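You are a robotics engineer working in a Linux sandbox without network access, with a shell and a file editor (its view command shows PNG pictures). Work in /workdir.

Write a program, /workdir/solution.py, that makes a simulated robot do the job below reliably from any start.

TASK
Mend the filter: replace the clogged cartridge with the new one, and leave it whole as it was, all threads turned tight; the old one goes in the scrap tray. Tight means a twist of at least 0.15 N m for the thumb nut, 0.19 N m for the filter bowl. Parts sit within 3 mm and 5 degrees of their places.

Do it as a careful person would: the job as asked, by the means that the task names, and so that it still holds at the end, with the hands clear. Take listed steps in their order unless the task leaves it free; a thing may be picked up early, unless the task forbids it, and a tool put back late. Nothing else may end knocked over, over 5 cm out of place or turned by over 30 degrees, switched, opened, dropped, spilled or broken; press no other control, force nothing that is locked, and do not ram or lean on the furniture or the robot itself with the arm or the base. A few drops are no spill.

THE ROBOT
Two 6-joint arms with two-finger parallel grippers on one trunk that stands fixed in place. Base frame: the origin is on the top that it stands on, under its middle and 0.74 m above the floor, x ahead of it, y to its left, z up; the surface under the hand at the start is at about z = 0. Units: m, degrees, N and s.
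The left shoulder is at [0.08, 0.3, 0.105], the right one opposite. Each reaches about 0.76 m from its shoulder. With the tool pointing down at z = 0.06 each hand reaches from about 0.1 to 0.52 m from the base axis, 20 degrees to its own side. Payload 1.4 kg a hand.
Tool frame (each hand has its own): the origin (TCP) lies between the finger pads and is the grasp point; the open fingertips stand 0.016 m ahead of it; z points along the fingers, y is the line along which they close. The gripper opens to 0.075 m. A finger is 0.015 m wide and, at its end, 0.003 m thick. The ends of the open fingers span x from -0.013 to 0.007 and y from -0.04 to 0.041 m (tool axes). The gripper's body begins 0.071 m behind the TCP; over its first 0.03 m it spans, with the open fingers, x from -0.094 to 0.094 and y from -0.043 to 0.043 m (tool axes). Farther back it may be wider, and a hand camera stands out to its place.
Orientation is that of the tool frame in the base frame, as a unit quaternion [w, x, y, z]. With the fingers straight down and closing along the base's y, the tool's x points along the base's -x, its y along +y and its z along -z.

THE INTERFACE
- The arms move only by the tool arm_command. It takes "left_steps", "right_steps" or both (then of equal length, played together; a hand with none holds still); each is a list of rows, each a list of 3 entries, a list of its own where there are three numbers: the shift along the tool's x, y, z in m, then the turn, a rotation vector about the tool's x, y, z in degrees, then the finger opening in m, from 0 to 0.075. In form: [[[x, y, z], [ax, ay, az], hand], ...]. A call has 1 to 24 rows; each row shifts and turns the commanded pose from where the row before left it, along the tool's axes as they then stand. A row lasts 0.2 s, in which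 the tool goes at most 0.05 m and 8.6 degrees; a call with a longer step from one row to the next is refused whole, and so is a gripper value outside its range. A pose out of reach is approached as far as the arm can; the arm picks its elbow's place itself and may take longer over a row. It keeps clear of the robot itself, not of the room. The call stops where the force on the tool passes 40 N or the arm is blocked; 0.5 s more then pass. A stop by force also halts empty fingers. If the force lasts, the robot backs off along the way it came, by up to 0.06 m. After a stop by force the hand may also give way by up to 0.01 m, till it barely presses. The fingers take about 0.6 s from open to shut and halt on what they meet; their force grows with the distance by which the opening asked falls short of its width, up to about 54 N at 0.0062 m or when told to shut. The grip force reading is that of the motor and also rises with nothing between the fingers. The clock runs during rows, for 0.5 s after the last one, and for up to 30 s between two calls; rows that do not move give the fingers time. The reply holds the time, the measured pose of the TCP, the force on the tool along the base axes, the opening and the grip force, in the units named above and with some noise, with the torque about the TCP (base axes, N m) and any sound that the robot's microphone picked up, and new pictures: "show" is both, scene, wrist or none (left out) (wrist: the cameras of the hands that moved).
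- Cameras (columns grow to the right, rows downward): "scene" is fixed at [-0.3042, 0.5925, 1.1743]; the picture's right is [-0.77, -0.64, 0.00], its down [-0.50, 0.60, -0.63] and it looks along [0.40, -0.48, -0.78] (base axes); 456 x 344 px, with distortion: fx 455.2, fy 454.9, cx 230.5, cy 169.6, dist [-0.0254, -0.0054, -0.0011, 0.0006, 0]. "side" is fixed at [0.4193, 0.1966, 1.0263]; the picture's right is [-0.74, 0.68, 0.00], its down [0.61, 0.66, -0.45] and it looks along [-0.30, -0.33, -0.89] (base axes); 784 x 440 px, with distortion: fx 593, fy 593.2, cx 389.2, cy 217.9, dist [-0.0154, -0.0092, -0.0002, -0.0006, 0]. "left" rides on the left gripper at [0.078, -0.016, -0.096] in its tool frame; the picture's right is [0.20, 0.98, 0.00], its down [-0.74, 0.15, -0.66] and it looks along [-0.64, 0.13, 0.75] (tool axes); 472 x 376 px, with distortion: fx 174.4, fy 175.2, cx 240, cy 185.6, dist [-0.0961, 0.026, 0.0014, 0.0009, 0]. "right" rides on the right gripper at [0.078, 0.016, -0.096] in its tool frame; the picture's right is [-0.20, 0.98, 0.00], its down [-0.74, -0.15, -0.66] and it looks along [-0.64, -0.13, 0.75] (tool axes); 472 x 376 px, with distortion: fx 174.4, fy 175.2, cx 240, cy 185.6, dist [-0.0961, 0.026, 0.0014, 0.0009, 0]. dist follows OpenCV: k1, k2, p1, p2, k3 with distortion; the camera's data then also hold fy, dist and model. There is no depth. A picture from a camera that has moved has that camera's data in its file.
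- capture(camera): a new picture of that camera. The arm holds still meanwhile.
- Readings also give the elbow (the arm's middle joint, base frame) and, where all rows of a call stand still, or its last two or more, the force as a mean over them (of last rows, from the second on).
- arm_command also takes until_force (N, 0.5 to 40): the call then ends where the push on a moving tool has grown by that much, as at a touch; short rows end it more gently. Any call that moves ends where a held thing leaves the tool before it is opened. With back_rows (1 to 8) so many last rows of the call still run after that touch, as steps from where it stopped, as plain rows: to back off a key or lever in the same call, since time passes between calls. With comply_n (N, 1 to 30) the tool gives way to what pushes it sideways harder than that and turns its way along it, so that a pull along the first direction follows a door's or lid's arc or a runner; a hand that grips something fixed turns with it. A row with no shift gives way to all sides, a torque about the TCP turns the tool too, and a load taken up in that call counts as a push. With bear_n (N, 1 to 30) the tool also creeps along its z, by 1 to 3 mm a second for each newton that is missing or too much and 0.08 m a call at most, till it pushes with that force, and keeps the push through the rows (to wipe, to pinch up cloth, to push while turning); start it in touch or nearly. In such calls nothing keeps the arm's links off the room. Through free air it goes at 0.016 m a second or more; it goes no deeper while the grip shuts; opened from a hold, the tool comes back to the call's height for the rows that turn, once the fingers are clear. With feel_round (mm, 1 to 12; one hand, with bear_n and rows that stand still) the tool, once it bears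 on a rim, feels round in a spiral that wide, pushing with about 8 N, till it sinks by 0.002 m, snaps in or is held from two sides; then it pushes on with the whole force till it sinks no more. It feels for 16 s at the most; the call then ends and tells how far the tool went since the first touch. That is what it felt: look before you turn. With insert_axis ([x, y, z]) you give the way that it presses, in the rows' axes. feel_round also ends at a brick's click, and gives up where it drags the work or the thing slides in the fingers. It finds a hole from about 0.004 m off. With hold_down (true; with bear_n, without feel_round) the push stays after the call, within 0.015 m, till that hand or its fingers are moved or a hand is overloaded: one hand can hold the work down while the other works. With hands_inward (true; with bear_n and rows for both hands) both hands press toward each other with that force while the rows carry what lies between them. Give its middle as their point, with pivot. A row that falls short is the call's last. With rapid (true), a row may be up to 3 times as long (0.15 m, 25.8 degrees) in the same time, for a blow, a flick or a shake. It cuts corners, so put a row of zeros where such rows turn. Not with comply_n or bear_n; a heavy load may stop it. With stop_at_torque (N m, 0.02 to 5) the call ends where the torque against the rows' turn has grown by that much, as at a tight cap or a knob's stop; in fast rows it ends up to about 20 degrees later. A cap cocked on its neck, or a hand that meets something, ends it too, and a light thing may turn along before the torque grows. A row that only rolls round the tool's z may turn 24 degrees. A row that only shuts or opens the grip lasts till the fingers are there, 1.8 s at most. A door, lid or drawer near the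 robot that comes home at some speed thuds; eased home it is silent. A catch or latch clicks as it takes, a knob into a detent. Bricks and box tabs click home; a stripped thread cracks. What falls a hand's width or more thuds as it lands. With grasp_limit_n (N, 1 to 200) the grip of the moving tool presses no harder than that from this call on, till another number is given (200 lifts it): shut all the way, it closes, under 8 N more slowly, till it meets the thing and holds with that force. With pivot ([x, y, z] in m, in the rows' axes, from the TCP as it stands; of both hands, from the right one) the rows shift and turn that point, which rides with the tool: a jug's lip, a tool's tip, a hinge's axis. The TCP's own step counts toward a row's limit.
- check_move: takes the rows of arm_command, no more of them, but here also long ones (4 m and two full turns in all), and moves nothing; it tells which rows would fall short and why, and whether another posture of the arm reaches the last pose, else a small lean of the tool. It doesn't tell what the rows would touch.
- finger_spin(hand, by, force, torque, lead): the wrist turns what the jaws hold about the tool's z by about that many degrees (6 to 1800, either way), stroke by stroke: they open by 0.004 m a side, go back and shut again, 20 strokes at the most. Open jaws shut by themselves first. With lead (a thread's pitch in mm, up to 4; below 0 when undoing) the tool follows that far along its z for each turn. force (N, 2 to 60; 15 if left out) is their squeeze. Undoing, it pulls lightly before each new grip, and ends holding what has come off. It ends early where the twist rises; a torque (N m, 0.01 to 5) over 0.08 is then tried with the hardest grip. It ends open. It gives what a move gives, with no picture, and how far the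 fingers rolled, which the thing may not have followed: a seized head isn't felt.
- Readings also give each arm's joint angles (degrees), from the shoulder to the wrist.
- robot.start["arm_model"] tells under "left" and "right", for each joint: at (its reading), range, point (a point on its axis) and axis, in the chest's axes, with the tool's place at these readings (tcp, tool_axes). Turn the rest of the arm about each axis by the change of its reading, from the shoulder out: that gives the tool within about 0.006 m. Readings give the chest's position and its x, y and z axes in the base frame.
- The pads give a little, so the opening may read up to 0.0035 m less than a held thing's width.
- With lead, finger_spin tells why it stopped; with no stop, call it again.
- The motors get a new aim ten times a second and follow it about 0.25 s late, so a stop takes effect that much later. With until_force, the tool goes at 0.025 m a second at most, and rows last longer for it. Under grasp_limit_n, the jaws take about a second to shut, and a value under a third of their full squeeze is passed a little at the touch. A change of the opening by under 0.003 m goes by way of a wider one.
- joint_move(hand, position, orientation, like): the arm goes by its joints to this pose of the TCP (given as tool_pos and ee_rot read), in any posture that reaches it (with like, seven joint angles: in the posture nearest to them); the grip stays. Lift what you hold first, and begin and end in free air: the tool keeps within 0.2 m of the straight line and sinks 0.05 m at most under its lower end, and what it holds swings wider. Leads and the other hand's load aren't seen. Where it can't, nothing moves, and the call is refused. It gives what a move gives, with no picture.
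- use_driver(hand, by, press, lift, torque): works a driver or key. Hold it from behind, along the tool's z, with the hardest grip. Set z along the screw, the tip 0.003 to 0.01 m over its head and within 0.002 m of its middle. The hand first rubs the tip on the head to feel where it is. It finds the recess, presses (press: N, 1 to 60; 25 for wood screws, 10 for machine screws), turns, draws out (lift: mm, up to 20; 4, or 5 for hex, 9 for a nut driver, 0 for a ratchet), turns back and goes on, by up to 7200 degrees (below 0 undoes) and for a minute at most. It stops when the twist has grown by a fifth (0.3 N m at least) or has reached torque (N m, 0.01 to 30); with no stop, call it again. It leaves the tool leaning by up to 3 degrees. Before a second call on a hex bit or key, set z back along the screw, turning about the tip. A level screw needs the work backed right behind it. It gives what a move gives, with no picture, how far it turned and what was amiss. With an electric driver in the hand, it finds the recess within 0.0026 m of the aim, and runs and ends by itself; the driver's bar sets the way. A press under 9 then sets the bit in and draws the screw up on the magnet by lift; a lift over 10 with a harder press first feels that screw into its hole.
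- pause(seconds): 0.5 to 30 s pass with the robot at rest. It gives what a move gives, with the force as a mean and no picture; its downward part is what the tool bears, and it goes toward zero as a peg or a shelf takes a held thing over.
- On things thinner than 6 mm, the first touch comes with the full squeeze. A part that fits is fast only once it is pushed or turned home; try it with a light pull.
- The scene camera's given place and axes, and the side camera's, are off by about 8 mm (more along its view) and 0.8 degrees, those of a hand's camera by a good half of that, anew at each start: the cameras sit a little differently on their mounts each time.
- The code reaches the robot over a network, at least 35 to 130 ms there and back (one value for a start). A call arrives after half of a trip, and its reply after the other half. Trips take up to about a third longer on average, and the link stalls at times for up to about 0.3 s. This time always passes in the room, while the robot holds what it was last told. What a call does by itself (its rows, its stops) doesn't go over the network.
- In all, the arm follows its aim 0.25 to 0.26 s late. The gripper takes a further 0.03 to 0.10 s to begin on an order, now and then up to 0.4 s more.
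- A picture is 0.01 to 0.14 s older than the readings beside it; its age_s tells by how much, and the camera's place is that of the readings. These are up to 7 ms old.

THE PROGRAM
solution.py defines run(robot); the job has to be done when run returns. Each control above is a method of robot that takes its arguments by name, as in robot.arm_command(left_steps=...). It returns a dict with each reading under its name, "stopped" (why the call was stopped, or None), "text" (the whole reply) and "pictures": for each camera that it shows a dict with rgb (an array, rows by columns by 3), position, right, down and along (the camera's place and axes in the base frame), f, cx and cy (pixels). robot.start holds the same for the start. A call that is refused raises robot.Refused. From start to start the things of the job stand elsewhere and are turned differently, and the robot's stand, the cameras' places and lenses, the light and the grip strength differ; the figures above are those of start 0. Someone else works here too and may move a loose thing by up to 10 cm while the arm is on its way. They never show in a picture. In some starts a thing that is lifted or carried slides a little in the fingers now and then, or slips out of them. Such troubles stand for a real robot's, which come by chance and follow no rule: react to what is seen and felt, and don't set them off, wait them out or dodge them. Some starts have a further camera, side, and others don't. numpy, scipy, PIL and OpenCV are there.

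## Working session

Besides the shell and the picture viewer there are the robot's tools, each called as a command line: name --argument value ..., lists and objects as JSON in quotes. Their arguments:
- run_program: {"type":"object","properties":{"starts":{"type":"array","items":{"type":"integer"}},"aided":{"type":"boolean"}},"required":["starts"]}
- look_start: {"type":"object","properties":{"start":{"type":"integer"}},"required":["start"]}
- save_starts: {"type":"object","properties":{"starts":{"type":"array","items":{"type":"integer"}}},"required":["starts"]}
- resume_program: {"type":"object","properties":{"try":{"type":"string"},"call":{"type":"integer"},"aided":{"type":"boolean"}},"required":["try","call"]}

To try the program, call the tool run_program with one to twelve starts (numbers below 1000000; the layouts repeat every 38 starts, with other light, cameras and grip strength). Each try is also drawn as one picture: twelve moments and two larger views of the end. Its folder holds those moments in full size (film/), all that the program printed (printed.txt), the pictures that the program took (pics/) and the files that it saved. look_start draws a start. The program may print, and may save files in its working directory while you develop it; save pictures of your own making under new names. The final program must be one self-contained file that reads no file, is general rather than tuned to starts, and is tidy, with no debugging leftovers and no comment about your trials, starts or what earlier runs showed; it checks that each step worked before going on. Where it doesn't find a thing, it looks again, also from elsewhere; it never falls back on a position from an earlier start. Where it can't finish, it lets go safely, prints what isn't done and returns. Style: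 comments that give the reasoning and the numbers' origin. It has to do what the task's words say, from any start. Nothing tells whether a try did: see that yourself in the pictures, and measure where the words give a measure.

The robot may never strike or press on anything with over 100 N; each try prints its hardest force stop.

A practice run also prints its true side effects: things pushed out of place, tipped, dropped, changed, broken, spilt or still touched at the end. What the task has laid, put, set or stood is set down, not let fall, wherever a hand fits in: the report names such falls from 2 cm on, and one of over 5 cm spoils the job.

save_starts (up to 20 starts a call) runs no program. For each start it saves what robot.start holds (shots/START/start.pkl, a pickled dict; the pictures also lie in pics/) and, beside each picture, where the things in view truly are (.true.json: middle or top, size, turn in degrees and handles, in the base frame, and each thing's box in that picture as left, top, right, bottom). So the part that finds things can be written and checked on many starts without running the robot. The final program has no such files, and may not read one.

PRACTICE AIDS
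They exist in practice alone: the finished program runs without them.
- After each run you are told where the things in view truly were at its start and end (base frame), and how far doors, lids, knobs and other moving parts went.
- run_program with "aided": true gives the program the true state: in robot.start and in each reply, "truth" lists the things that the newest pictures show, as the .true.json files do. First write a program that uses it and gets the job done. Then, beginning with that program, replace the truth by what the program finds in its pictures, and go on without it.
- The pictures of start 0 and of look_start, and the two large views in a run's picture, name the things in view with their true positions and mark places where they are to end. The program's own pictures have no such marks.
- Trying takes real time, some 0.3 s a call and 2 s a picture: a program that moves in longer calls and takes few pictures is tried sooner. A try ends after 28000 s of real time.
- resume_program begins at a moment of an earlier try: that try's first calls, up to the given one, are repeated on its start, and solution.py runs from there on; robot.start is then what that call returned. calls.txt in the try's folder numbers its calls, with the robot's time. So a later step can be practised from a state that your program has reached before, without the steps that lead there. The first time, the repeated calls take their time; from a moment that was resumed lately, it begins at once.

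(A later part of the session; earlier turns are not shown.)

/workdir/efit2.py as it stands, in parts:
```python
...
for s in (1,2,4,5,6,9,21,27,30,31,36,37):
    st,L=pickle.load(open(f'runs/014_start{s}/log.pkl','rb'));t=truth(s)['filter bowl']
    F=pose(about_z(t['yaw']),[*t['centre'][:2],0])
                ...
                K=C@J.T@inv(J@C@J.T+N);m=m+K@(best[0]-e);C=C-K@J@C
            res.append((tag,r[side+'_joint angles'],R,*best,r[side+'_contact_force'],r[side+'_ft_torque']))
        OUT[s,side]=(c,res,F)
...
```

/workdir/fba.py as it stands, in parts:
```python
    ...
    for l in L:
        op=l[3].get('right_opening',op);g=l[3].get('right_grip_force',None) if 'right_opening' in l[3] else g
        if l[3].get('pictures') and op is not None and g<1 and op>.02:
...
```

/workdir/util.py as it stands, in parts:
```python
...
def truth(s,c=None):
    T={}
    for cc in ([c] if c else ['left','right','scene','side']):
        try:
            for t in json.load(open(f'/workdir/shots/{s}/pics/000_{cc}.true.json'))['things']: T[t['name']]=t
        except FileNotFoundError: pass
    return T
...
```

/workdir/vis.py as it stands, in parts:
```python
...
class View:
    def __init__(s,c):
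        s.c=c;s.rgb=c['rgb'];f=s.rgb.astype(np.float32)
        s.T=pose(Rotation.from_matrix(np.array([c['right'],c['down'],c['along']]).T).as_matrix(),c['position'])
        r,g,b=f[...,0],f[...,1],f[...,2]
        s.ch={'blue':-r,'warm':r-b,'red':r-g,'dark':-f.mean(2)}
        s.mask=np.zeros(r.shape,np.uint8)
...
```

View /workdir/view/a.png

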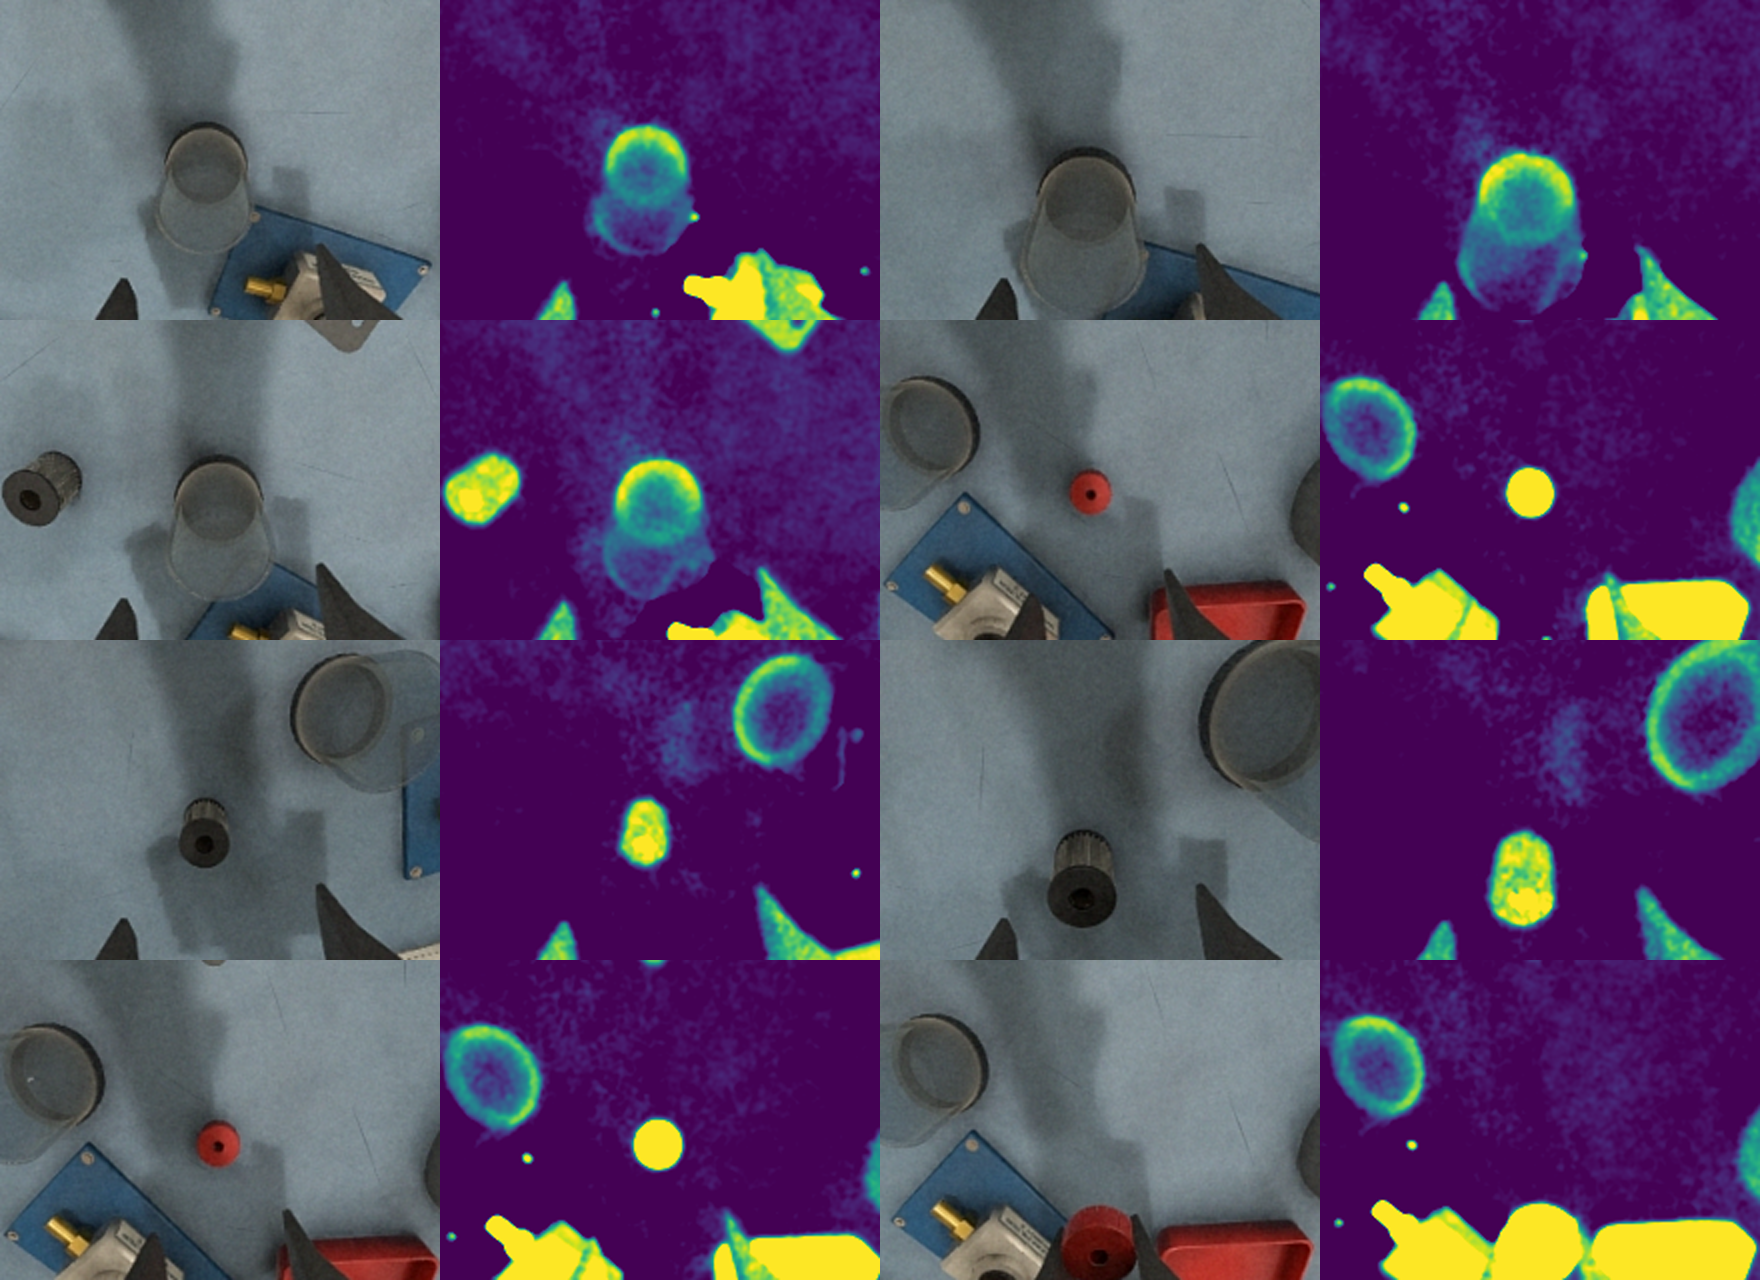

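```bash
mkdir -p /workdir/src && cd /workdir && cat > src/a_geometry.py <<'EOF'
import cv2
import numpy as np
from numpy.linalg import inv, norm
from scipy.spatial.transform import Rotation


class Unfinished(Exception):
    """The job cannot go on."""


class Mishap(Exception):
    """A step went wrong in a way that a fresh look and another go can mend."""


def rotation(vector):
    return Rotation.from_rotvec(vector).as_matrix()


def turn_of(matrix):
    return Rotation.from_matrix(matrix).as_rotvec()


def about_y(degrees):
    return rotation([0, np.radians(degrees), 0])


def about_z(degrees):
    return rotation([0, 0, np.radians(degrees)])


def pose(turn=np.eye(3), place=(0, 0, 0)):
    T = np.eye(4)
    T[:3, :3], T[:3, 3] = turn, place
    return T


def shift(x, y, z):
    return pose(place=(x, y, z))


def twist(six):
    return pose(rotation(six[3:]), six[:3])


def untwist(T):
    return np.r_[T[:3, 3], turn_of(T[:3, :3])]


def apply(T, points):
    return points @ T[:3, :3].T + T[:3, 3]


def bearing(vector):
    return np.degrees(np.arctan2(vector[1], vector[0]))


def spread(*sigmas):
    return np.diag(np.square(np.hstack(sigmas)))


def ring(radius, z, count=40):
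    angles = np.arange(count) * 2 * np.pi / count
    return np.c_[radius * np.cos(angles), radius * np.sin(angles), np.full(count, z)]


def cylinder(radius, bottom, top, count=40):
    return np.r_[ring(radius, bottom, count), ring(radius, top, count)]


def box(xs, ys, zs):
    return np.array([[x, y, z] for x in xs for y in ys for z in zs])


DOWN = np.diag([-1.0, 1.0, -1.0])
WIDE = 0.075
TIP = 0.016
EMPTY = pose(DOWN, (0, 0, TIP))
PLATE = (0.085, 0.0548)
NECK_TOP, SHOULDER, STUD_TOP = 0.052, 0.095, 0.106
TRAY_FLOOR, TRAY_RIM = 0.004, 0.035
SAFE = 0.14


def filter_model():
    arc = np.radians(np.linspace(0, 90, 4))
    corner = 0.0054 * np.array([[np.cos(a) * np.cos(b), np.cos(a) * np.sin(b), np.sin(a)] for a in arc for b in arc])
    block = np.concatenate([(corner + [0.0324, 0.0287, 0.012]) * signs for signs in box((-1, 1), (-1, 1), (-1, 1))])
    model = [(cylinder(0.0275, 0.042, 0.126), None), (block + [0, 0, 0.0246], "warm")]
    for sign in (-1, 1):
        for radius, near, far, count in ((0.009, 0.0378, 0.0483, 6), (0.00624, 0.0483, 0.068, 20)):
            model.append((cylinder(radius, sign * near, sign * far, count)[:, [2, 0, 1]] + [0, 0, 0.0253], "warm"))
    for screw in box((-0.0781, 0.0781), (-0.048, 0.048), [0]):
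        model.append((cylinder(0.0039, 0.00725, 0.0089, 16) + screw, "warm"))
    return model + [(box((-PLATE[0], PLATE[0]), (-PLATE[1], PLATE[1]), (0, 0.00725)), "blue")]


FILTER = filter_model()

FINGER = np.array([[-58.8, 2.9, -43], [-5.55, -0.5, 16], [6.9, 3.06, 16], [7.15, 7.4, -9.7], [7.3, 23.2, -48]]) / 1000


def gripper_solids(opening):
    tip = box((-0.006, 0.0075), (0, 0.003), [0.019])
    middle = box((-0.029, 0.0075), (0, 0.0076), [-0.0097])
    root = box((-0.063, 0.0075), (0, 0.028), (-0.048, -0.068))
    fingers = [(piece + [0, opening / 2, 0]) * [1, sign, 1]
               for sign in (-1, 1) for piece in (np.r_[tip, middle], np.r_[middle, root])]
    return fingers + [box((-0.06, 0.009), (-0.068, 0.068), (-0.064, -0.09)),
                      box((-0.08, 0.02), (-0.06, 0.06), (-0.08, -0.13))]


def gripper_hull(opening):
    outer = opening / 2
    return np.r_[box([0], (-outer - 0.003, outer + 0.003), [TIP]),
                 box((-0.03, 0.007), (-outer - 0.008, outer + 0.008), [-0.01]),
                 box((-0.06, 0.007), (-outer - 0.025, outer + 0.025), [-0.048]),
                 box(np.linspace(-0.094, 0.094, 7), (-0.043, 0, 0.043), [-0.071]),
                 box((-0.094, 0.11), (-0.043, 0, 0.043), [-0.11])]


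class Part:
    def __init__(self, name, radius, height, width, hold, squeeze, colour, channel, seat, band=None, pitch=None,
                 entry=None, twist_wanted=None):
        self.name, self.radius, self.height, self.width = name, radius, height, width
        self.hold, self.squeeze, self.colour, self.seat = hold, squeeze, colour, seat
        self.band = band or height
        self.pitch, self.entry, self.twist_wanted = pitch, entry, twist_wanted
        self.model = [(cylinder(radius, 0, self.band), channel)]
        self.solid = cylinder(radius, 0, height, 20)
        self.pose = None
        self.turns = 0

    def grip(self, lean=0):
        return pose(about_y(-lean) @ DOWN, (0, 0, self.hold))


EOF
cat > src/b_vision.py <<'EOF'
class View:
    def __init__(self, picture, mat=None):
        self.lens = picture
        axes = np.array([picture["right"], picture["down"], picture["along"]]).T
        self.pose = pose(Rotation.from_matrix(axes).as_matrix(), picture["position"])
        rgb = picture["rgb"].astype(np.float32)
        red, green, blue = rgb.transpose(2, 0, 1)
        self.channel = {"blue": -red, "warm": red - blue, "red": red - green, "dark": -rgb.mean(2)}
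        self.hidden = np.zeros(red.shape, np.uint8)
        logs = np.log(cv2.GaussianBlur(rgb, (0, 0), 1) + 6)
        self.mat = self.mat_colour(logs) if mat is None else mat
        logs = logs - self.mat
        warmth, redness = logs[..., 0] - logs[..., 2], logs[..., 0] - logs[..., 1]
        self.colour = {"mat": abs(warmth) < 0.1, "blue": warmth < -0.12, "red": redness > 0.5,
                       "grey": (warmth > 0.1) & (redness < 0.4) & (logs.mean(2) < -0.15)}

    def mat_colour(self, logs):
        samples, seen = self.sample(logs, box(np.arange(0.1, 0.4, 0.01), np.arange(-0.5, 0.5, 0.01), [0]))
        samples = samples[seen]
        warmth = samples[:, 0] - samples[:, 2]
        return np.median(samples[abs(warmth - np.percentile(warmth, 20)) < 0.08], 0)

    def pixels(self, points):
        lens = self.lens
        depth = np.maximum(points[..., 2], 1e-4)
        x, y = points[..., 0] / depth, points[..., 1] / depth
        k1, k2, p1, p2, k3 = lens["dist"]
        r2 = np.minimum(x * x + y * y, 9)
        k = 1 + r2 * (k1 + r2 * (k2 + r2 * k3))
        return np.stack([lens["f"] * (x * k + 2 * p1 * x * y + p2 * (r2 + 2 * x * x)) + lens["cx"],
                         lens["fy"] * (y * k + p1 * (r2 + 2 * y * y) + 2 * p2 * x * y) + lens["cy"]], -1)

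    @staticmethod
    def lookup(image, uv, hidden):
        size = np.array(hidden.shape[::-1])
        column, row = np.moveaxis(np.clip(uv + 0.5, 0, size - 1).astype(int), -1, 0)
        return image[row, column], ((uv > 3) & (uv < size - 4)).all(-1) & (hidden[row, column] == 0)

    def sample(self, image, points):
        local = apply(inv(self.pose), points)
        values, seen = self.lookup(image, self.pixels(local), self.hidden)
        return values, seen & (local[..., 2] > 0.4 * norm(local, axis=-1))

    def shows(self, colour, points):
        values, seen = self.sample(self.colour[colour], points)
        return values & seen

    def outline(self, corners, step=2.0):
        corners = corners[corners[:, 2] > 0.01]
        if len(corners) < 3:
            return np.zeros((0, 3)), np.zeros((0, 3))
        hull = corners[cv2.convexHull(np.float32(corners[:, :2] / corners[:, 2:]), returnPoints=False)[:, 0]]
        sides = np.roll(hull, -1, 0) - hull
        lengths = np.minimum(norm(self.pixels(hull + sides) - self.pixels(hull), axis=1), 500) + 1e-9
        ends = np.r_[0, np.cumsum(lengths)]
        along = np.arange(step / 2, ends[-1], step)
        side = np.searchsorted(ends, along) - 1
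        return hull[side] + sides[side] * ((along - ends[side]) / lengths[side])[:, None], sides[side]

    def normals(self, points, directions):
        uv = self.pixels(points)
        normals = (self.pixels(points + directions * 0.01) - uv)[:, ::-1] * [1, -1]
        return uv, normals / (norm(normals, axis=1, keepdims=True) + 1e-12)

    def paint(self, mask, outline):
        if len(outline) > 2:
            polygon = np.int32(np.clip(self.pixels(outline), -2000, 2000) * 16)
            cv2.fillPoly(mask, [polygon], 1, shift=4)
            cv2.polylines(mask, [polygon], True, 1, 4, shift=4)

    def hide(self, T, solids):
        for solid in solids:
            self.paint(self.hidden, self.outline(apply(T, solid), 4.0)[0])

    def edges(self, channel, uv, normals, reach):
        steps = np.arange(-reach - 1.5, reach + 1.51, 0.5)
        across = normals[:, ::-1] * [1, -1]
        grid = (uv[:, None, None] + steps[:, None, None] * normals[:, None, None]
                + np.array([-1, 0, 1])[:, None] * across[:, None, None])
        grid = np.float32(grid).reshape(len(uv), -1, 2)
        profile = cv2.remap(self.channel[channel], grid[..., 0], grid[..., 1], cv2.INTER_CUBIC,
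                            borderMode=cv2.BORDER_REPLICATE).reshape(len(uv), -1, 3).mean(2)
        fall = (profile[:, :-4] + 1.5 * profile[:, 1:-3] - 1.5 * profile[:, 3:-1] - profile[:, 4:]) / 2.5
        before, here, after, steps = fall[:, :-2], fall[:, 1:-1], fall[:, 2:], steps[3:-3]
        peaks = here * (here >= before) * (here >= after)
        best = np.arange(len(uv)), np.argmax(peaks * np.exp(-0.5 * (steps / reach) ** 2), 1)
        curve = np.minimum(before[best] - 2 * here[best] + after[best], -1e-6)
        offsets = steps[best[1]] + np.clip(0.25 * (before[best] - after[best]) / curve, -0.25, 0.25)
        return uv + normals * offsets[:, None], peaks[best]

    def tracer(self, model):
        def trace(T, reach):
            hidden, found = self.hidden.copy(), []
            for solid, channel in model:
                points, directions = self.outline(apply(T, solid))
                if channel and len(points):
                    uv, normals = self.normals(points, directions)
                    seen = self.lookup(hidden, uv, hidden)[1]
                    if seen.any():
                        found.append((apply(inv(T), points[seen]), normals[seen],
                                      *self.edges(channel, uv[seen], normals[seen], reach)))
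                self.paint(hidden, points)
            return [np.concatenate(column) for column in zip(*found)]
        return trace

    def finger_tracer(self, opening):
        points, directions = [], []
        for sign in (-1, 1):
            corner = (FINGER + [0, opening / 2, 0]) * [1, sign, 1]
            for a, b, first, last, count in ((0, 1, 0.22, 0.82, 24), (2, 3, 0.2, 0.7, 8), (3, 4, 0.1, 0.88, 28)):
                points += [corner[a] + t * (corner[b] - corner[a]) for t in np.linspace(first, last, count)]
                directions += [(corner[b] - corner[a]) * sign] * count
        points, directions = np.array(points), np.array(directions)

        def trace(T, reach):
            uv, normals = self.normals(apply(T, points), directions @ T[:3, :3].T)
            return points, normals, *self.edges("dark", uv, normals, reach)
        return trace

    def fit(self, trace, place, prior, reaches, start=None):
        stiffness = inv(prior)
        x = np.zeros(len(prior)) if start is None else start
        for reach in reaches:
            found = trace(place(x), reach)
            if not found or len(found[0]) < 10:
                return Fit(x, 0 * prior, 0.0, 0)
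            points, normals, uv, strength = found
            sure = np.clip((strength - 3) / 10, 0, 1)

            def misses(x):
                return ((self.pixels(apply(place(x), points)) - uv) * normals).sum(1)

            for tolerance in (0.5 * reach, 0.25 * reach, 0.25 * reach):
                miss = misses(x)
                slope = np.array([misses(x + 1e-5 * unit) - miss for unit in np.eye(len(x))]).T / 1e-5
                weight = sure / (1 + (miss / tolerance) ** 2)
                information = slope.T @ (slope * weight[:, None])
                x = x - np.linalg.solve(information + stiffness, slope.T @ (weight * miss) + stiffness @ x)
        return Fit(x, information, np.mean((abs(misses(x)) < 0.8) * sure), len(points))

    def fit_part(self, part, T, prior, reaches=(5, 3, 2, 2)):
        def place(x):
            return pose(rotation(x[3:]) @ T[:3, :3], T[:3, 3] + x[:3])

        to_camera = inv(self.pose)
        fit = self.fit(self.tracer(part.model), lambda x: to_camera @ place(x), prior, reaches)
        return place(fit.x), fit

    def spot_plate(self):
        cell = 0.004
        xs, ys = np.arange(0, 0.64, cell), np.arange(-0.56, 0.56, cell)
        blue = np.float32(self.shows("blue", box(xs, ys, [0.007]))).reshape(len(xs), len(ys))
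        around = np.arange(-30, 31) * cell
        guesses = []
        for yaw in range(0, 180, 10):
            x, y, _ = abs(box(around, around, [0]) @ about_z(yaw)).T
            beyond = np.maximum(x - PLATE[0], y - PLATE[1])
            kernel = (beyond < 0) * ((x > 0.038) | (y > 0.034)) - 1.0 * (beyond > 0.004) * (beyond < 0.02)
            score = cv2.filter2D(blue, -1, np.float32(kernel / (kernel > 0).sum()).reshape(len(around), -1))
            i, j = np.unravel_index(score.argmax(), score.shape)
            guesses.append((score[i, j], xs[i], ys[j], np.radians(yaw)))
        return max(guesses)

    def spot_part(self, part, middle, span):
        steps = np.arange(-span, span, max(0.003, span / 100))
        places = box(steps, steps, [0]) + [*middle[:2], 0]
        places = places[self.shows(part.colour, places + [0, 0, part.band / 2]) | (part.band < part.height)]
        away = (places - self.pose[:3, 3]) * [1, 1, 0]
        away /= norm(away, axis=1, keepdims=True) + 1e-9
        axes = np.stack([away, np.cross([0, 0, 1], away), 0 * away + [0, 0, 1]], 1)

        def share(offsets, unseen):
            values, seen = self.sample(self.colour[part.colour], places[:, None] + offsets @ axes)
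            return np.where(seen, values, unseen).mean(1)

        if part.band < part.height:
            inside = ring(0.93 * part.radius, part.band / 2, 16)
        else:
            inside = cylinder(0.7 * part.radius, 0.1 * part.band, 0.9 * part.band, 8)
        rim = ring(part.radius + 0.009, 0, 12)
        outside = np.r_[rim[3:10], np.r_[rim[9:], rim[:4]] + [0, 0, part.band]]
        score = share(inside, 0.4) - share(outside, 0.3)
        guesses = []
        while len(guesses) < 4 and len(score) and score.max() > 0.45:
            guesses.append(places[score.argmax()])
            score[norm(places - guesses[-1], axis=1) < 2 * part.radius] = 0
        return guesses


class Table:
    CELL = 0.005
    XS, YS = np.arange(-0.25, 0.8, CELL), np.arange(-0.85, 0.85, CELL)

    def __init__(self):
        self.cells = box(self.XS, self.YS, [0]).reshape(len(self.XS), len(self.YS), 3)
        self.bare = np.zeros(self.cells.shape[:2], bool)
        self.low = self.bare.copy()

    def note(self, view):
        mat, red = view.shows("mat", self.cells), view.shows("red", self.cells)
        self.bare = (self.bare | mat) & ~red
        self.low |= mat | red | view.shows("blue", self.cells)

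    def within(self, place, radius):
        return norm(self.cells[..., :2] - place[:2], axis=-1) < radius

    def depth(self, mask):
        return cv2.distanceTransform(np.pad(np.uint8(mask), 1), cv2.DIST_L2, 5)[1:-1, 1:-1] * self.CELL

    def tray_in(self, view):
        floor = view.shows("red", self.cells) & view.shows("red", self.cells + [0, 0, TRAY_RIM])
        depth = self.depth(cv2.morphologyEx(np.uint8(floor), cv2.MORPH_CLOSE, np.ones((3, 3))))
        middle = self.cells[depth > depth.max() - 0.003]
        return depth.max(), middle[norm(middle - middle.mean(0), axis=1).argmin()] + [0, 0, TRAY_FLOOR]

    def gauge(self, pillars):
        known = np.any([self.within(place, radius + 0.015) for place, radius, _ in pillars], 0)
        low, bare = (self.depth(mask | known) - self.depth(~(mask | known)) for mask in (self.low, self.bare))

        def room(points):
            index = np.int32((points[:, :2] - self.cells[0, 0, :2]) / self.CELL + 0.5)
            i, j = np.clip(index, 0, np.array(low.shape) - 1).T
            z = points[:, 2]
            gaps = [low[i, j] + z / 6, np.maximum(bare[i, j], z - TRAY_RIM)]
            gaps += [np.maximum(norm(points[:, :2] - place[:2], axis=1) - radius, z - top)
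                     for place, radius, top in pillars]
            return np.min(gaps)
        return room


EOF
cat > src/c_arm.py <<'EOF'
class Chain:
    MOVING = [0, 1, 3, 4, 5, 6]

    def __init__(self, start, side):
        model, chest = start["arm_model"][side], np.array(start["chest position"])
        self.home_angles, self.limits, axes = (np.array(model[key])[self.MOVING] for key in ("at", "range", "axis"))
        self.axes = axes / norm(axes, axis=1, keepdims=True)
        self.points = np.array(model["point"])[self.MOVING] + chest
        self.home = pose(Rotation.from_matrix(np.array(model["tool_axes"]).T).as_matrix(), model["tcp"] + chest)
        self.base = self.points[0, :2]

    def forward(self, angles):
        T, axes, points = np.eye(4), [], []
        turns = rotation(self.axes * np.radians(angles - self.home_angles)[:, None])
        for turn, axis, point in zip(turns, self.axes, self.points):
            axes.append(T[:3, :3] @ axis)
            points.append(apply(T, point))
            T = T @ pose(turn, point - turn @ point)
        T = T @ self.home
        return T, np.c_[np.cross(axes, T[:3, 3] - points), axes].T

    def inverse(self, T, angles=None):
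        if angles is None:
            azimuth, _, _, _, spin = self.split(T)
            angles = np.array([azimuth * np.sign(self.axes[0, 2]), 0, 100, 80, 90, spin * np.sign(self.axes[5, 2])])
        scale = np.array([1, 1, 1, 0.2, 0.2, 0.2])
        for _ in range(25):
            now, jacobian = self.forward(angles)
            miss = scale * np.r_[T[:3, 3] - now[:3, 3], turn_of(T[:3, :3] @ now[:3, :3].T)]
            if norm(miss) < 3e-4:
                return angles, np.min([angles - self.limits[:, 0], self.limits[:, 1] - angles])
            jacobian *= scale[:, None]
            step = np.degrees(jacobian.T @ np.linalg.solve(jacobian @ jacobian.T + 1e-5 * np.eye(6), miss))
            angles = angles + step * min(1, 25 / abs(step).max())
        return angles, -np.inf

    def split(self, T):
        out = T[:2, 3] - self.base
        turn = about_z(-bearing(out)) @ T[:3, :3] @ DOWN
        hinge = np.cross([0, 0, 1], turn[:, 2])
        tilt = hinge * np.arccos(np.clip(turn[2, 2], -1, 1)) / max(norm(hinge), 1e-9)
        return bearing(out), norm(out), T[2, 3], tilt, np.degrees(turn_of(rotation(-tilt) @ turn)[2])

    def join(self, azimuth, radius, z, tilt, spin):
        place = about_z(azimuth) @ [radius, 0, z] + [*self.base, 0]
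        return pose(about_z(azimuth) @ rotation(tilt) @ about_z(spin) @ DOWN, place)


class Belief:
    OFFSETS = np.radians([0.35, 0.3, 0.55, 2.8, 1.2, 2.2])
    LOCAL = np.r_[[0.0012] * 3, np.radians([0.35] * 3)]

    def __init__(self):
        self.state = np.zeros(27)
        self.cov = spread(0.04, 0.04, 0.15, *[self.OFFSETS, self.LOCAL] * 2)

    def filter_pose(self, state=None):
        x, y, yaw = (self.state if state is None else state)[:3]
        return pose(rotation([0, 0, yaw]), (x, y, 0))

    def axis(self, z):
        return np.r_[self.state[:2], z]


class Hand:
    GIVE = np.array([0, 0.13, 0, 0.88, 1.3, 0])
    WEIGHT = np.array([0, 0, -10.0])

    def __init__(self, robot, side, belief):
        self.robot, self.side, self.belief = robot, side, belief
        self.sign = 1 if side == "left" else -1
        first = 3 if side == "left" else 15
        self.offsets, self.local = slice(first, first + 6), slice(first + 6, first + 12)
        self.chain = Chain(robot.start, side)
        self.home_slope = self.chain.forward(self.chain.home_angles)[1][:3]
        foot = self.chain.points[0]
        self.stand = pose(about_y(-0.97), foot - about_y(-0.97) @ foot)
        self.take(robot.start)
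        self.aim, self.fixed_at, self.fixes = self.reading, self.angles, 0
        self.camera = self.mat = self.held = None
        self.opening, self.squeeze, self.grip = WIDE, None, EMPTY

    def take(self, reply):
        w, x, y, z = reply[self.side + "_ee_rot"]
        self.reading = pose(Rotation.from_quat([x, y, z, w]).as_matrix(), reply[self.side + "_tool_pos"])
        self.angles = np.array(reply[self.side + "_joint angles"])[Chain.MOVING]
        self.gap = reply[self.side + "_opening"]
        self.torque = np.dot(reply[self.side + "_ft_torque"], -self.reading[:3, 2])
        self.reply = reply

    def nearness(self, angles):
        return np.exp(-0.5 * (norm(angles - self.fixed_at) / 25) ** 2)

    def error(self, angles, state):
        T, jacobian = self.chain.forward(angles)
        load = jacobian.T @ np.r_[self.WEIGHT, np.cross(-0.1 * T[:3, 2], self.WEIGHT)]
        bent = self.chain.forward(angles + np.degrees(state[self.offsets]) + self.GIVE * load)[0]
        bent[:3, 3] -= self.home_slope @ state[self.offsets]
        return inv(T) @ self.stand @ bent @ shift(0.0017, 0, 0) @ twist(state[self.local] * self.nearness(angles))

    def tool(self, state=None):
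        return self.reading @ self.error(self.angles, self.belief.state if state is None else state)

    def point(self):
        return (self.tool() @ inv(self.grip))[:3, 3]

    def plan(self, T):
        aim, angles = T, None
        for _ in range(2):
            angles, _ = self.chain.inverse(aim, angles)
            aim = T @ inv(self.error(angles, self.belief.state))
        return aim, self.chain.inverse(aim, angles)[1]

    def reaches(self, T, margin=1.5):
        return self.plan(T)[1] > margin

    def at(self, point, grip, spin=0, lean=0):
        return pose(about_z(bearing(point[:2] - self.chain.base)) @ about_y(-lean) @ about_z(spin), point) @ grip

    def least_lean(self, point, grip, spin=0):
        for lean in range(0, 60, 2):
            if self.reaches(self.at(point, grip, spin, lean)):
                return lean
        raise Unfinished(f"the {self.side} arm cannot reach {np.round(point, 2)}")

    def over(self, point, spin=0):
        return self.at(point, self.grip, spin, self.least_lean(point, self.grip, spin))

    def send(self, rows, **options):
        if self.squeeze:
            options["grasp_limit_n"] = self.squeeze
        rows = [[[float(v) for v in row[:3]], [float(v) for v in np.degrees(row[3:])], self.opening] for row in rows]
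        for first in range(0, len(rows), 24):
            self.take(self.robot.arm_command(**{self.side + "_steps": rows[first:first + 24]}, **options))
            stopped = self.reply["stopped"]
            if stopped:
                self.aim = self.reading
                break
        if self.held and (self.gap < self.held.width - 0.005 or "left the tool" in (stopped or "")):
            raise Mishap(f"the {self.held.name} left the fingers")
        if stopped and "stop_at_torque" not in options:
            raise Mishap(stopped)
        return stopped

    def follow(self, aims, **options):
        rows = [untwist(inv(a) @ b) for a, b in zip([self.aim] + aims, aims)]
        self.aim = aims[-1]
        return self.send(rows, **options)

    def feasible(self, aim):
        azimuth = bearing(aim[:2, 3] - self.chain.base)
        for lean in range(0, 30):
            leaning = pose(about_z(azimuth) @ about_y(-lean) @ about_z(-azimuth) @ aim[:3, :3], aim[:3, 3])
            if self.chain.inverse(leaning)[1] > 0.5:
                return leaning
        return aim

    def go(self, T, step=0.025):
        goal = self.plan(T)[0]
        first, last = self.chain.split(self.aim), self.chain.split(goal)
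        whole = untwist(inv(self.aim) @ goal)
        count = int(max(norm(whole[:3]) / step, np.degrees(norm(whole[3:])) / 8)) + 1
        while True:
            aims = [self.feasible(self.chain.join(*[a + (b - a) * k / count for a, b in zip(first, last)]))
                    for k in range(1, count + 1)]
            rows = np.array([untwist(inv(a) @ b) for a, b in zip([self.aim] + aims, aims)])
            excess = max(norm(rows[:, :3], axis=1).max() / 0.045, np.degrees(norm(rows[:, 3:], axis=1).max()) / 8.5)
            if excess < 1:
                return self.follow(aims)
            if count > 100:
                raise Unfinished(f"the {self.side} arm has no smooth way")
            count = int(count * excess) + 1

    def settle(self, tolerance=0.001, tries=6):
        for _ in range(tries):
            miss = untwist(inv(self.reading) @ self.aim)
            if norm(miss[:3]) < tolerance and np.degrees(norm(miss[3:])) < 1.5:
                break
            self.send([np.clip(miss * np.r_[1, 1, 1, 0.4, 0.4, 0.4], -0.02, 0.02)])

    def roll(self, point, spin, by, rate, lean=0, rise=0.0, **options):
        count = int(np.ceil(abs(by) / rate))
        aims = []
        for k in range(1, count + 1):
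            wanted = self.at(point + [0, 0, rise * k / count], self.grip, spin + by * k / count, lean)
            aims.append(pose(self.aim[:3, :3] @ about_z(-by * k / count), self.plan(wanted)[0][:3, 3]))
        return self.follow(aims, **options)

    def spin(self):
        return self.chain.split(self.tool())[4]

    def open(self, opening=WIDE):
        self.held, self.opening = None, opening
        self.send([np.zeros(6)] * 2)

    def shut(self, part, squeeze):
        self.opening, self.squeeze = 0.0, squeeze
        self.send([np.zeros(6)] * 2)
        if abs(self.gap - part.width) > 0.004:
            raise Mishap(f"the fingers missed the {part.name}")
        self.held = part

    def station(self, azimuth, radius=0.17, z=0.22, lean=15, spin=0):
        return self.chain.join(self.sign * azimuth, radius, z, np.radians([0, -lean, 0]), spin)

    def rise(self):
        here = (self.tool() @ inv(self.grip))[:3, 3]
        spin = np.clip(self.spin(), -100, 100)
        if here[2] < SAFE - 0.01:
            self.go(self.over(np.r_[here[:2], SAFE], spin), 0.015)
        return here, spin

    def travel(self, place, spin=0):
        here, old_spin = self.rise()
        base = self.chain.base
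        if abs(bearing(here[:2] - base) - bearing(place[:2] - base)) > 15:
            for end, end_spin in ((here, old_spin / 2), (place, spin / 2)):
                out = end[:2] - base
                self.go(self.over(np.r_[base + out * 0.2 / norm(out), SAFE], end_spin))
        self.go(self.over(np.r_[place[:2], SAFE], spin))

    def retire(self, azimuth=15):
        self.open()
        self.grip = EMPTY
        here, _ = self.rise()
        self.go(self.station(self.sign * bearing(here[:2] - self.chain.base), 0.2, 0.2))
        self.go(self.station(azimuth))

    def snap(self):
        self.send([np.zeros(6)], show="wrist")
        view = View(self.reply["pictures"][self.side], self.mat)
        self.mat = view.mat
        if self.camera is None:
            mount = inv(self.reading) @ view.pose
            fit = view.fit(view.finger_tracer(self.gap), lambda x: inv(mount @ twist(x)),
                           spread(0.0025, 0.0025, 0.005, [0.006] * 3), (10, 8, 5, 3, 2, 2))
            self.camera = mount @ twist(fit.x)
        view.hide(inv(self.camera), gripper_solids(self.gap))
        view.pose = self.tool() @ self.camera
        return view

    def fix(self, view, tries=6):
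        belief = self.belief
        state, cov = belief.state.copy(), belief.cov.copy()
        near, old_at = self.nearness(self.angles), self.fixed_at
        state[self.local] *= near
        cov[self.local] *= near
        cov[:, self.local] *= near
        cov[self.local, self.local] += (1.2 - near ** 2) * spread(Belief.LOCAL)
        self.fixed_at = self.angles
        expected = inv(belief.filter_pose(state)) @ self.tool(state)

        def deviation(state):
            return untwist(inv(expected) @ inv(belief.filter_pose(state)) @ self.tool(state))

        slope = np.array([deviation(state + 1e-5 * unit) for unit in np.eye(len(state))]).T / 1e-5
        prior = slope @ cov @ slope.T
        random, fits = np.random.default_rng(self.fixes), []
        for attempt in range(tries):
            start = random.multivariate_normal(np.zeros(6), prior) * (attempt > 0) * 0.8
            fits.append(view.fit(view.tracer(FILTER), lambda x: inv(expected @ twist(x) @ self.camera), prior,
                                 (8, 5, 3, 2, 2) if attempt or not self.fixes else (4, 3, 2, 2), start))
            if fits[-1].quality > 0.7 or fits[-1].count < 60:
                break
        fit = max(fits, key=lambda fit: fit.quality)
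        if fit.quality < 0.58 or fit.count < 60 or fit.x @ inv(prior) @ fit.x > 40:
            self.fixed_at = old_at
            return False
        gain = cov @ slope.T @ inv(prior)
        for _ in range(3):
            state += gain @ (fit.x - deviation(state))
        belief.state, belief.cov = state, cov - gain @ (prior - inv(inv(prior) + fit.information)) @ gain.T
        self.fixes += 1
        view.pose = self.tool() @ self.camera
        return True

    def feel_held(self, view):
        part, tool = self.held, self.tool()
        held = inv(self.grip)
        down = tool[:3, :3].T @ [0, 0, -1]
        fits = []
        for slid in (0, 0.004, 0.008, 0.013, 0.019):
            def place(x):
                return shift(*down * [slid, 0, slid]) @ twist(x) @ held

            fit = view.fit(view.tracer(part.model), lambda x: inv(self.camera) @ place(x),
                           spread(0.002, 0.0005, 0.002, 0.008, 0.03, 1e-4), (5, 3, 2, 2))
            fits.append((fit.quality - 10 * slid, place(fit.x)))
        quality, held = max(fits, key=lambda fit: fit[0])
        if quality > 0.4:
            self.grip = inv(held)
        return quality > 0.4


EOF
cat > src/d_job.py <<'EOF'
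class Job:
    STROKE = 100

    def __init__(self, robot):
        self.robot, self.belief, self.table = robot, Belief(), Table()
        self.hands = [Hand(robot, side, self.belief) for side in ("left", "right")]
        self.bowl = Part("bowl", 0.0275, 0.084, 0.052, 0.055, 25, "grey", "dark", 0.042, band=0.012,
                         pitch=0.002, entry=0.048, twist_wanted=0.19)
        self.nut = Part("thumb nut", 0.0133, 0.014, 0.0259, 0.020, 25, "red", "red", 0.096,
                        pitch=0.001, entry=0.102, twist_wanted=0.15)
        self.old, self.new = (Part(name, 0.0149, 0.044, 0.0285, 0.040, 15, "grey", "dark", NECK_TOP)
                              for name in ("clogged cartridge", "new cartridge"))
        self.parts = [self.bowl, self.nut, self.old, self.new]
        self.tray = self.active = self.fitter = None
        self.done = []

    def use(self, hand):
        if self.active not in (None, hand):
            self.active.retire()
        self.active = hand
        return hand

    def look(self, hand):
        view = hand.snap()
        hidden = view.hidden.copy()
        if hand.held:
            view.hide(inv(hand.grip @ hand.camera), [hand.held.solid])
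        view.fixed = hand.fix(view)
        if hand.held:
            view.hidden, hidden = hidden, view.hidden
            view.felt = hand.feel_held(view)
            view.hidden = hidden
        self.table.note(view)
        return view

    def fixed_views(self):
        return [View(self.robot.capture(camera=name)["pictures"][name])
                for name in ("scene", "side") if name in self.robot.start["pictures"]]

    def survey(self):
        for hand in self.hands:
            hand.retire(-40)
        for azimuth in (-40, -15, -65):
            views = {}
            for hand in self.hands:
                hand.go(hand.station(azimuth))
                views[hand] = hand.snap()
            guesses = sorted(((view.spot_plate(), hand) for hand, view in views.items()), key=lambda g: -g[0][0])
            for (_, *guess), hand in guesses:
                self.belief.state[:3] = guess
                if hand.fix(views[hand], 30):
                    break
            if any(hand.fixes for hand in self.hands):
                break
        else:
            raise Unfinished("the filter was not found")
        for hand, view in views.items():
            if not hand.fixes:
                hand.fix(view, 30)
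        for hand, view in views.items():
            view.pose = hand.tool() @ hand.camera
        views = list(views.values())
        for hand in self.hands:
            hand.go(hand.station(15))
            views.append(self.look(hand))
        views += self.fixed_views()
        for view in views:
            self.table.note(view)
        self.tray = max((self.table.tray_in(view) for view in views), key=lambda found: found[0])[1]
        self.search(self.new, views)
        work = self.belief.axis(self.nut.entry)
        self.fitter = max(self.hands, key=lambda hand: hand.plan(hand.at(work, self.nut.grip()))[1])

    def sight(self, view, part, middle, span):
        found = []
        for place in view.spot_part(part, middle, span):
            T, fit = view.fit_part(part, pose(place=place), spread(0.005, 0.005, 0.0003, [1e-4] * 3))
            others = [other.pose[:3, 3] for other in self.parts if other is not part and other.pose is not None]
            if fit.quality > 0.5 and norm(T[:2, 3] - self.belief.axis(0)[:2]) > 0.06 and all(
                    norm(T[:2, 3] - other[:2]) > 0.03 for other in others):
                found.append((fit.quality - norm(T[:2, 3] - middle[:2]), T))
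        return max(found, key=lambda f: f[0]) if found else None

    def search(self, part, views=()):
        def best(views):
            found = [self.sight(view, part, np.array([0.2, 0]), 0.6) for view in views]
            return max((f for f in found if f), key=lambda f: f[0], default=(0, None))[1]

        part.pose = best(views)
        for azimuth in (-40, 0, -80, 45):
            for hand in sorted(self.hands, key=lambda hand: hand is not self.active):
                if part.pose is None:
                    self.use(hand).retire(azimuth)
                    part.pose = best([self.look(hand)])
        if part.pose is None:
            raise Unfinished(f"the {part.name} was not found")

    def pillars(self, but=None):
        axis = self.belief.axis(0)
        pillars = [(axis, 0.0275, 0.126), (axis, 0.055, 0.042), (axis, 0.07, 0.034)]
        return pillars + [(part.pose[:3, 3], part.radius, part.height if part is not but else -1)
                          for part in self.parts if part.pose is not None]

    def best_spin(self, hand, part, place, grip, room, spins=(0, 30, -30, 60, -60, 90, -90)):
        hull = gripper_hull(min(WIDE, part.width + 0.03))
        options = []
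        for spin in spins:
            T = hand.at(place, grip, spin)
            options.append((max(0.025 - room(apply(T, hull)), 0) * 1000 + abs(spin) / 30, spin, T))
        for cost, spin, T in sorted(options, key=lambda option: option[0]):
            if hand.reaches(T):
                return cost, spin
        return np.inf, 0

    def choose_grip(self, part, place):
        room = self.table.gauge(self.pillars(part))
        options = []
        for hand in [self.fitter] if part.pitch else self.hands:
            for lean in [0] if part.pitch else (10, 20, 30, 40):
                grip = part.grip(lean)
                if part.pitch or hand.reaches(hand.at(self.belief.axis(STUD_TOP + 0.01), grip)):
                    cost, spin = self.best_spin(hand, part, place, grip, room)
                    options.append((cost + lean / 3 + 2 * (hand is not self.active), hand, grip, spin))
        cost, *choice = min(options, key=lambda option: option[0], default=[np.inf])
        if cost == np.inf:
            raise Unfinished(f"no arm can take the {part.name} where it has to go")
        return choice

    def pick(self, part):
        for _ in range(6):
            if part.pose is None:
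                self.search(part)
            place = part.pose[:3, 3]
            hand, grip, spin = self.choose_grip(part, place)
            self.use(hand).open()
            hand.grip = shift(0, 0, TIP - part.hold) @ grip
            hand.travel(place, spin)
            found = self.sight(self.look(hand), part, place, 0.15)
            part.pose = found and found[1]
            if not found or norm(part.pose[:3, 3] - place) > 0.025:
                continue
            hand.grip = grip
            hand.go(hand.over(part.pose[:3, 3] + [0, 0, part.height - part.hold + TIP + 0.012], spin))
            hand.open(min(WIDE, part.width + 0.03))
            found = self.sight(self.look(hand), part, place, 0.04)
            if not found or norm(found[1][:3, 3] - part.pose[:3, 3]) > 0.01:
                continue
            part.pose = found[1]
            hand.go(hand.at(part.pose[:3, 3] + [0, 0, 0.003], grip, spin), 0.012)
            hand.settle(0.0015)
            found = self.sight(self.look(hand), part, part.pose[:3, 3], 0.01)
            part.pose = found[1] if found else part.pose
            hand.go(hand.at(part.pose[:3, 3], grip, spin))
            hand.settle()
            standing = hand.at(part.pose[:3, 3], np.eye(4), spin)
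            hand.shut(part, part.squeeze)
            held = inv(hand.tool()) @ standing
            hand.grip = inv(pose(held[:3, :3], held[:3, 3] * [1, 0, 1]))
            part.pose = None
            hand.go(hand.over(standing[:3, 3] + [0, 0, 0.03], spin), 0.008)
            self.look(hand)
            return hand
        raise Unfinished(f"the {part.name} could not be picked up")

    def parking(self, hand, part):
        table, axis = self.table, self.belief.axis(0)
        cells = table.cells[..., :2]
        room = table.depth(table.bare) - part.radius
        for other in self.parts:
            if other.pose is not None:
                room = np.minimum(room, norm(cells - other.pose[:2, 3], axis=-1) - 0.06)
        reach, apart = norm(cells - hand.chain.base, axis=-1), norm(cells - axis[:2], axis=-1)
        score = np.minimum(room, 0.07) - 0.1 * apart - 0.05 * abs(reach - 0.24)
        score[(room < 0.025) | (reach < 0.17) | (reach > 0.36) | (apart < 0.15) | (cells[..., 0] < 0.05)] = -np.inf
        if score.max() == -np.inf:
            raise Unfinished(f"there is no room to put down the {part.name}")
        return table.cells[np.unravel_index(score.argmax(), score.shape)]

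    def press(self, hand, place, spin, depth=0.007):
        lean = hand.least_lean(place, hand.grip, spin)
        hand.go(hand.at(place - [0, 0, depth], hand.grip, spin, lean), 0.004)
        return hand.point()[2] - place[2]

    def ease(self, hand):
        hand.follow([shift(0, 0, max(hand.reading[2, 3] - hand.aim[2, 3] - 0.001, 0)) @ hand.aim])

    def set_down(self, hand, place, spin):
        part = hand.held
        hand.go(hand.over(place + [0, 0, 0.015], spin), 0.015)
        self.look(hand)
        hand.go(hand.over(place + [0, 0, 0.006], spin), 0.008)
        hand.settle(0.0015)
        for depth in (0.007, 0.013, 0.019):
            if self.press(hand, place, spin, depth) > 0.005 - depth:
                break
        self.ease(hand)
        hand.open(min(WIDE, part.width + 0.03))
        part.pose = pose(place=place)
        hand.go(hand.over(place + [0, 0, part.height - part.hold + TIP + 0.015], spin), 0.012)
        hand.grip = shift(0, 0, TIP - part.hold) @ hand.grip

    def park(self, hand):
        part = hand.held
        for _ in range(5):
            place = self.parking(hand, part)
            spin = self.best_spin(hand, part, place, hand.grip, self.table.gauge(self.pillars()))[1]
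            hand.travel(place, spin)
            view = self.look(hand)
            patch = self.table.within(place, part.radius + 0.02)
            mat, seen = view.sample(view.colour["mat"], self.table.cells[patch])
            if (seen & ~mat).sum() < 6:
                return self.set_down(hand, place, spin)
            self.table.bare[patch] &= mat | ~seen
        raise Unfinished(f"there is no room to put down the {part.name}")

    def hover(self, hand, z, spin):
        for _ in range(4):
            hand.go(hand.over(self.belief.axis(z), spin), 0.015)
            hand.settle()
            view = self.look(hand)
            if view.fixed and norm(hand.point()[:2] - self.belief.axis(z)[:2]) < (0.001 if hand.held else 0.002):
                break
        return view

    def approach(self, hand, part, grip, spin):
        self.use(hand).open()
        hand.grip = shift(0, 0, TIP - part.hold) @ grip
        hand.travel(self.belief.axis(0), spin)
        for _ in range(2):
            view = self.look(hand)
        hand.grip = grip
        return self.hover(hand, max(part.seat + part.height, STUD_TOP) + 0.01 + TIP - part.hold, spin)

    def draw_off(self, hand, spin):
        z = hand.point()[2]
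        while z < STUD_TOP + 0.015:
            z += 0.02
            hand.go(hand.over(self.belief.axis(z), spin), 0.007)

    def regrip(self, hand, part, z, spin, lean, squeeze):
        hand.go(hand.at(self.belief.axis(z), hand.grip, spin, lean), 0.012)
        hand.settle(0.0015, 4)
        hand.shut(part, squeeze)

    def unscrew(self, part):
        hand, stroke = self.fitter, self.STROKE
        self.approach(hand, part, part.grip(), -stroke)
        lean = hand.least_lean(self.belief.axis(part.entry), hand.grip)
        for _ in range(30):
            z = min(part.seat + part.turns * part.pitch, part.entry)
            self.regrip(hand, part, z, -stroke, lean, 35)
            before = hand.point()[2]
            hand.roll(self.belief.axis(z), -stroke, 2 * stroke, 20, lean, 0.001)
            part.turns += 2 * stroke / 360
            if self.comes_off(hand, before):
                return self.draw_off(hand, stroke)
            hand.open(part.width + 0.018)
            hand.roll(self.belief.axis(z), stroke, -2 * stroke, 23, lean)
        raise Unfinished(f"the {part.name} does not come off")

    def comes_off(self, hand, z):
        rest = hand.aim
        hand.follow([shift(0, 0, 0.004 * k) @ rest for k in (1, 2, 3)])
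        if hand.point()[2] > z + 0.007:
            return True
        hand.follow([rest])
        return False

    def remove(self, part):
        self.unscrew(part)
        self.park(self.fitter)

    def scrap(self):
        part = self.old
        hand, grip, _ = self.choose_grip(part, self.tray)
        self.approach(hand, part, grip, 0)
        hand.open(part.width + 0.03)
        self.regrip(hand, part, part.seat, 0, 0, part.squeeze)
        self.draw_off(hand, 0)
        for _ in range(5):
            hand.travel(self.tray - np.r_[0.0, 0, 0])
            depth, place = self.table.tray_in(self.look(hand))
            moved = norm(place - self.tray)
            if depth > 0.025:
                self.tray = place
                if moved < 0.04:
                    hand.travel(place)
                    return self.set_down(hand, place, 0)
        raise Unfinished("the scrap tray was not found")

    def wiggle(self, hand, radius):
        middle = hand.aim
        turns = np.linspace(0, 2, 21)[1:]
        hand.follow([shift(*(radius * t / 2 * np.array([np.cos(2 * np.pi * t), np.sin(2 * np.pi * t), 0]))) @ middle
                     for t in turns] + [middle])

    def insert(self):
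        part = self.new
        hand = self.pick(part)
        hand.travel(self.belief.axis(0))
        for _ in range(5):
            self.hover(hand, STUD_TOP + 0.008, 0)
            for ledge in (STUD_TOP, SHOULDER):
                for radius in (0.004, 0.006, None):
                    stuck = self.press(hand, self.belief.axis(ledge), 0, 0.010) > -0.0035
                    if not stuck or not radius:
                        break
                    self.wiggle(hand, radius)
                if stuck:
                    break
            if not stuck and self.press(hand, self.belief.axis(part.seat), 0) < 0.004:
                self.ease(hand)
                hand.open(part.width + 0.03)
                self.hover(hand, STUD_TOP + 0.01 + TIP - part.hold, 0)
                hand.grip = shift(0, 0, TIP - part.hold) @ hand.grip
                return
        raise Unfinished("the new cartridge does not go onto the stud")

    def screw_on(self, part):
        stroke = self.STROKE
        hand = self.pick(part)
        hand.travel(self.belief.axis(0), stroke)
        lean = hand.least_lean(self.belief.axis(part.entry), part.grip())
        if part is self.bowl:
            self.hover(hand, STUD_TOP + 0.012, stroke)
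            for z in (0.1, 0.08):
                hand.go(hand.over(self.belief.axis(z), stroke), 0.01)
        self.hover(hand, part.entry + 0.011, stroke)
        self.press(hand, self.belief.axis(part.entry), stroke)
        self.look(hand)
        hand.roll(self.belief.axis(part.entry - 0.007), stroke, -2 * stroke, 12, lean)
        self.look(hand)
        turns = 2 * stroke / 360
        self.ease(hand)
        for count in range(30):
            z = max(part.entry - (turns - 0.5) * part.pitch, part.seat)
            hand.open(part.width + 0.018)
            spin = hand.spin()
            hand.grip = part.grip()
            hand.roll(self.belief.axis(z), spin, stroke - spin, 23, lean)
            self.regrip(hand, part, z, stroke, lean, 25)
            depth = 0.006 if count < 2 else 0.0
            stopped = hand.roll(self.belief.axis(z - depth), stroke, -2 * stroke, 15, lean, stop_at_torque=0.15)
            turns += (stroke - hand.spin()) / 360
            if stopped:
                break
            self.ease(hand)
        for count in range(3):
            hand.open(part.width + 0.018)
            spin = hand.spin()
            hand.roll(self.belief.axis(part.seat), spin, stroke - spin, 23, lean)
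            self.look(hand)
            self.regrip(hand, part, part.seat, stroke, lean, 45)
            for k in range(40):
                hand.roll(self.belief.axis(part.seat), stroke - 3 * k, -3, 3, lean)
                if abs(hand.torque) > part.twist_wanted + 0.27:
                    break
            self.look(hand)
            hand.roll(self.belief.axis(part.seat), stroke - 3 * k - 3, 3, 3, lean)
            if count: break
        hand.open(part.width + 0.018)
        self.hover(hand, part.seat + part.height + 0.01 + TIP - part.hold, hand.spin())
        hand.grip = EMPTY

    def work(self):
        self.survey()
        self.remove(self.bowl)
        self.remove(self.nut)
        self.scrap()
        self.insert()
        self.screw_on(self.nut)
        self.screw_on(self.bowl)
        self.active.retire()


def run(robot):
    Job(robot).work()
EOF
sed -i 's/^import cv2$/from collections import namedtuple\n\nimport cv2/' src/a_geometry.py
sed -i '1i Fit = namedtuple("Fit", "x information quality count")\n\n' src/b_vision.py
cat > build.sh <<'EOF'
#!/bin/sh
cd /workdir; cat src/a_geometry.py src/b_vision.py src/c_arm.py src/d_job.py > sol.py; python -c "import sol"
EOF
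chmod +x build.sh; ./build.sh
cat > rec.py <<'EOF'
"""dev wrapper: logs every call of sol.py with truth"""
import sys,pickle,time,traceback,os,numpy as np,cv2
cv2.setNumThreads(1)
np.set_printoptions(suppress=True,precision=1,linewidth=250)
def wrap(sol,robot,main=None):
    out=open('trace.txt','w');calls=[];looks=[]
    def say(*a): print(*a,file=out,flush=True)
    def stack(): return '>'.join(f.name for f in traceback.extract_stack() if f.filename==sol.__file__ and f.name not in('run','work','send','follow','<lambda>'))
    job=sol.Job(robot);sol.say=say;truth={}
    send0=sol.Hand.send
    def send(h,rows,**o):
        try: return send0(h,rows,**o)
        finally:
            r=h.reply;e=sol.untwist(sol.inv(h.aim)@h.reading);p=h.point()-job.belief.axis(0)
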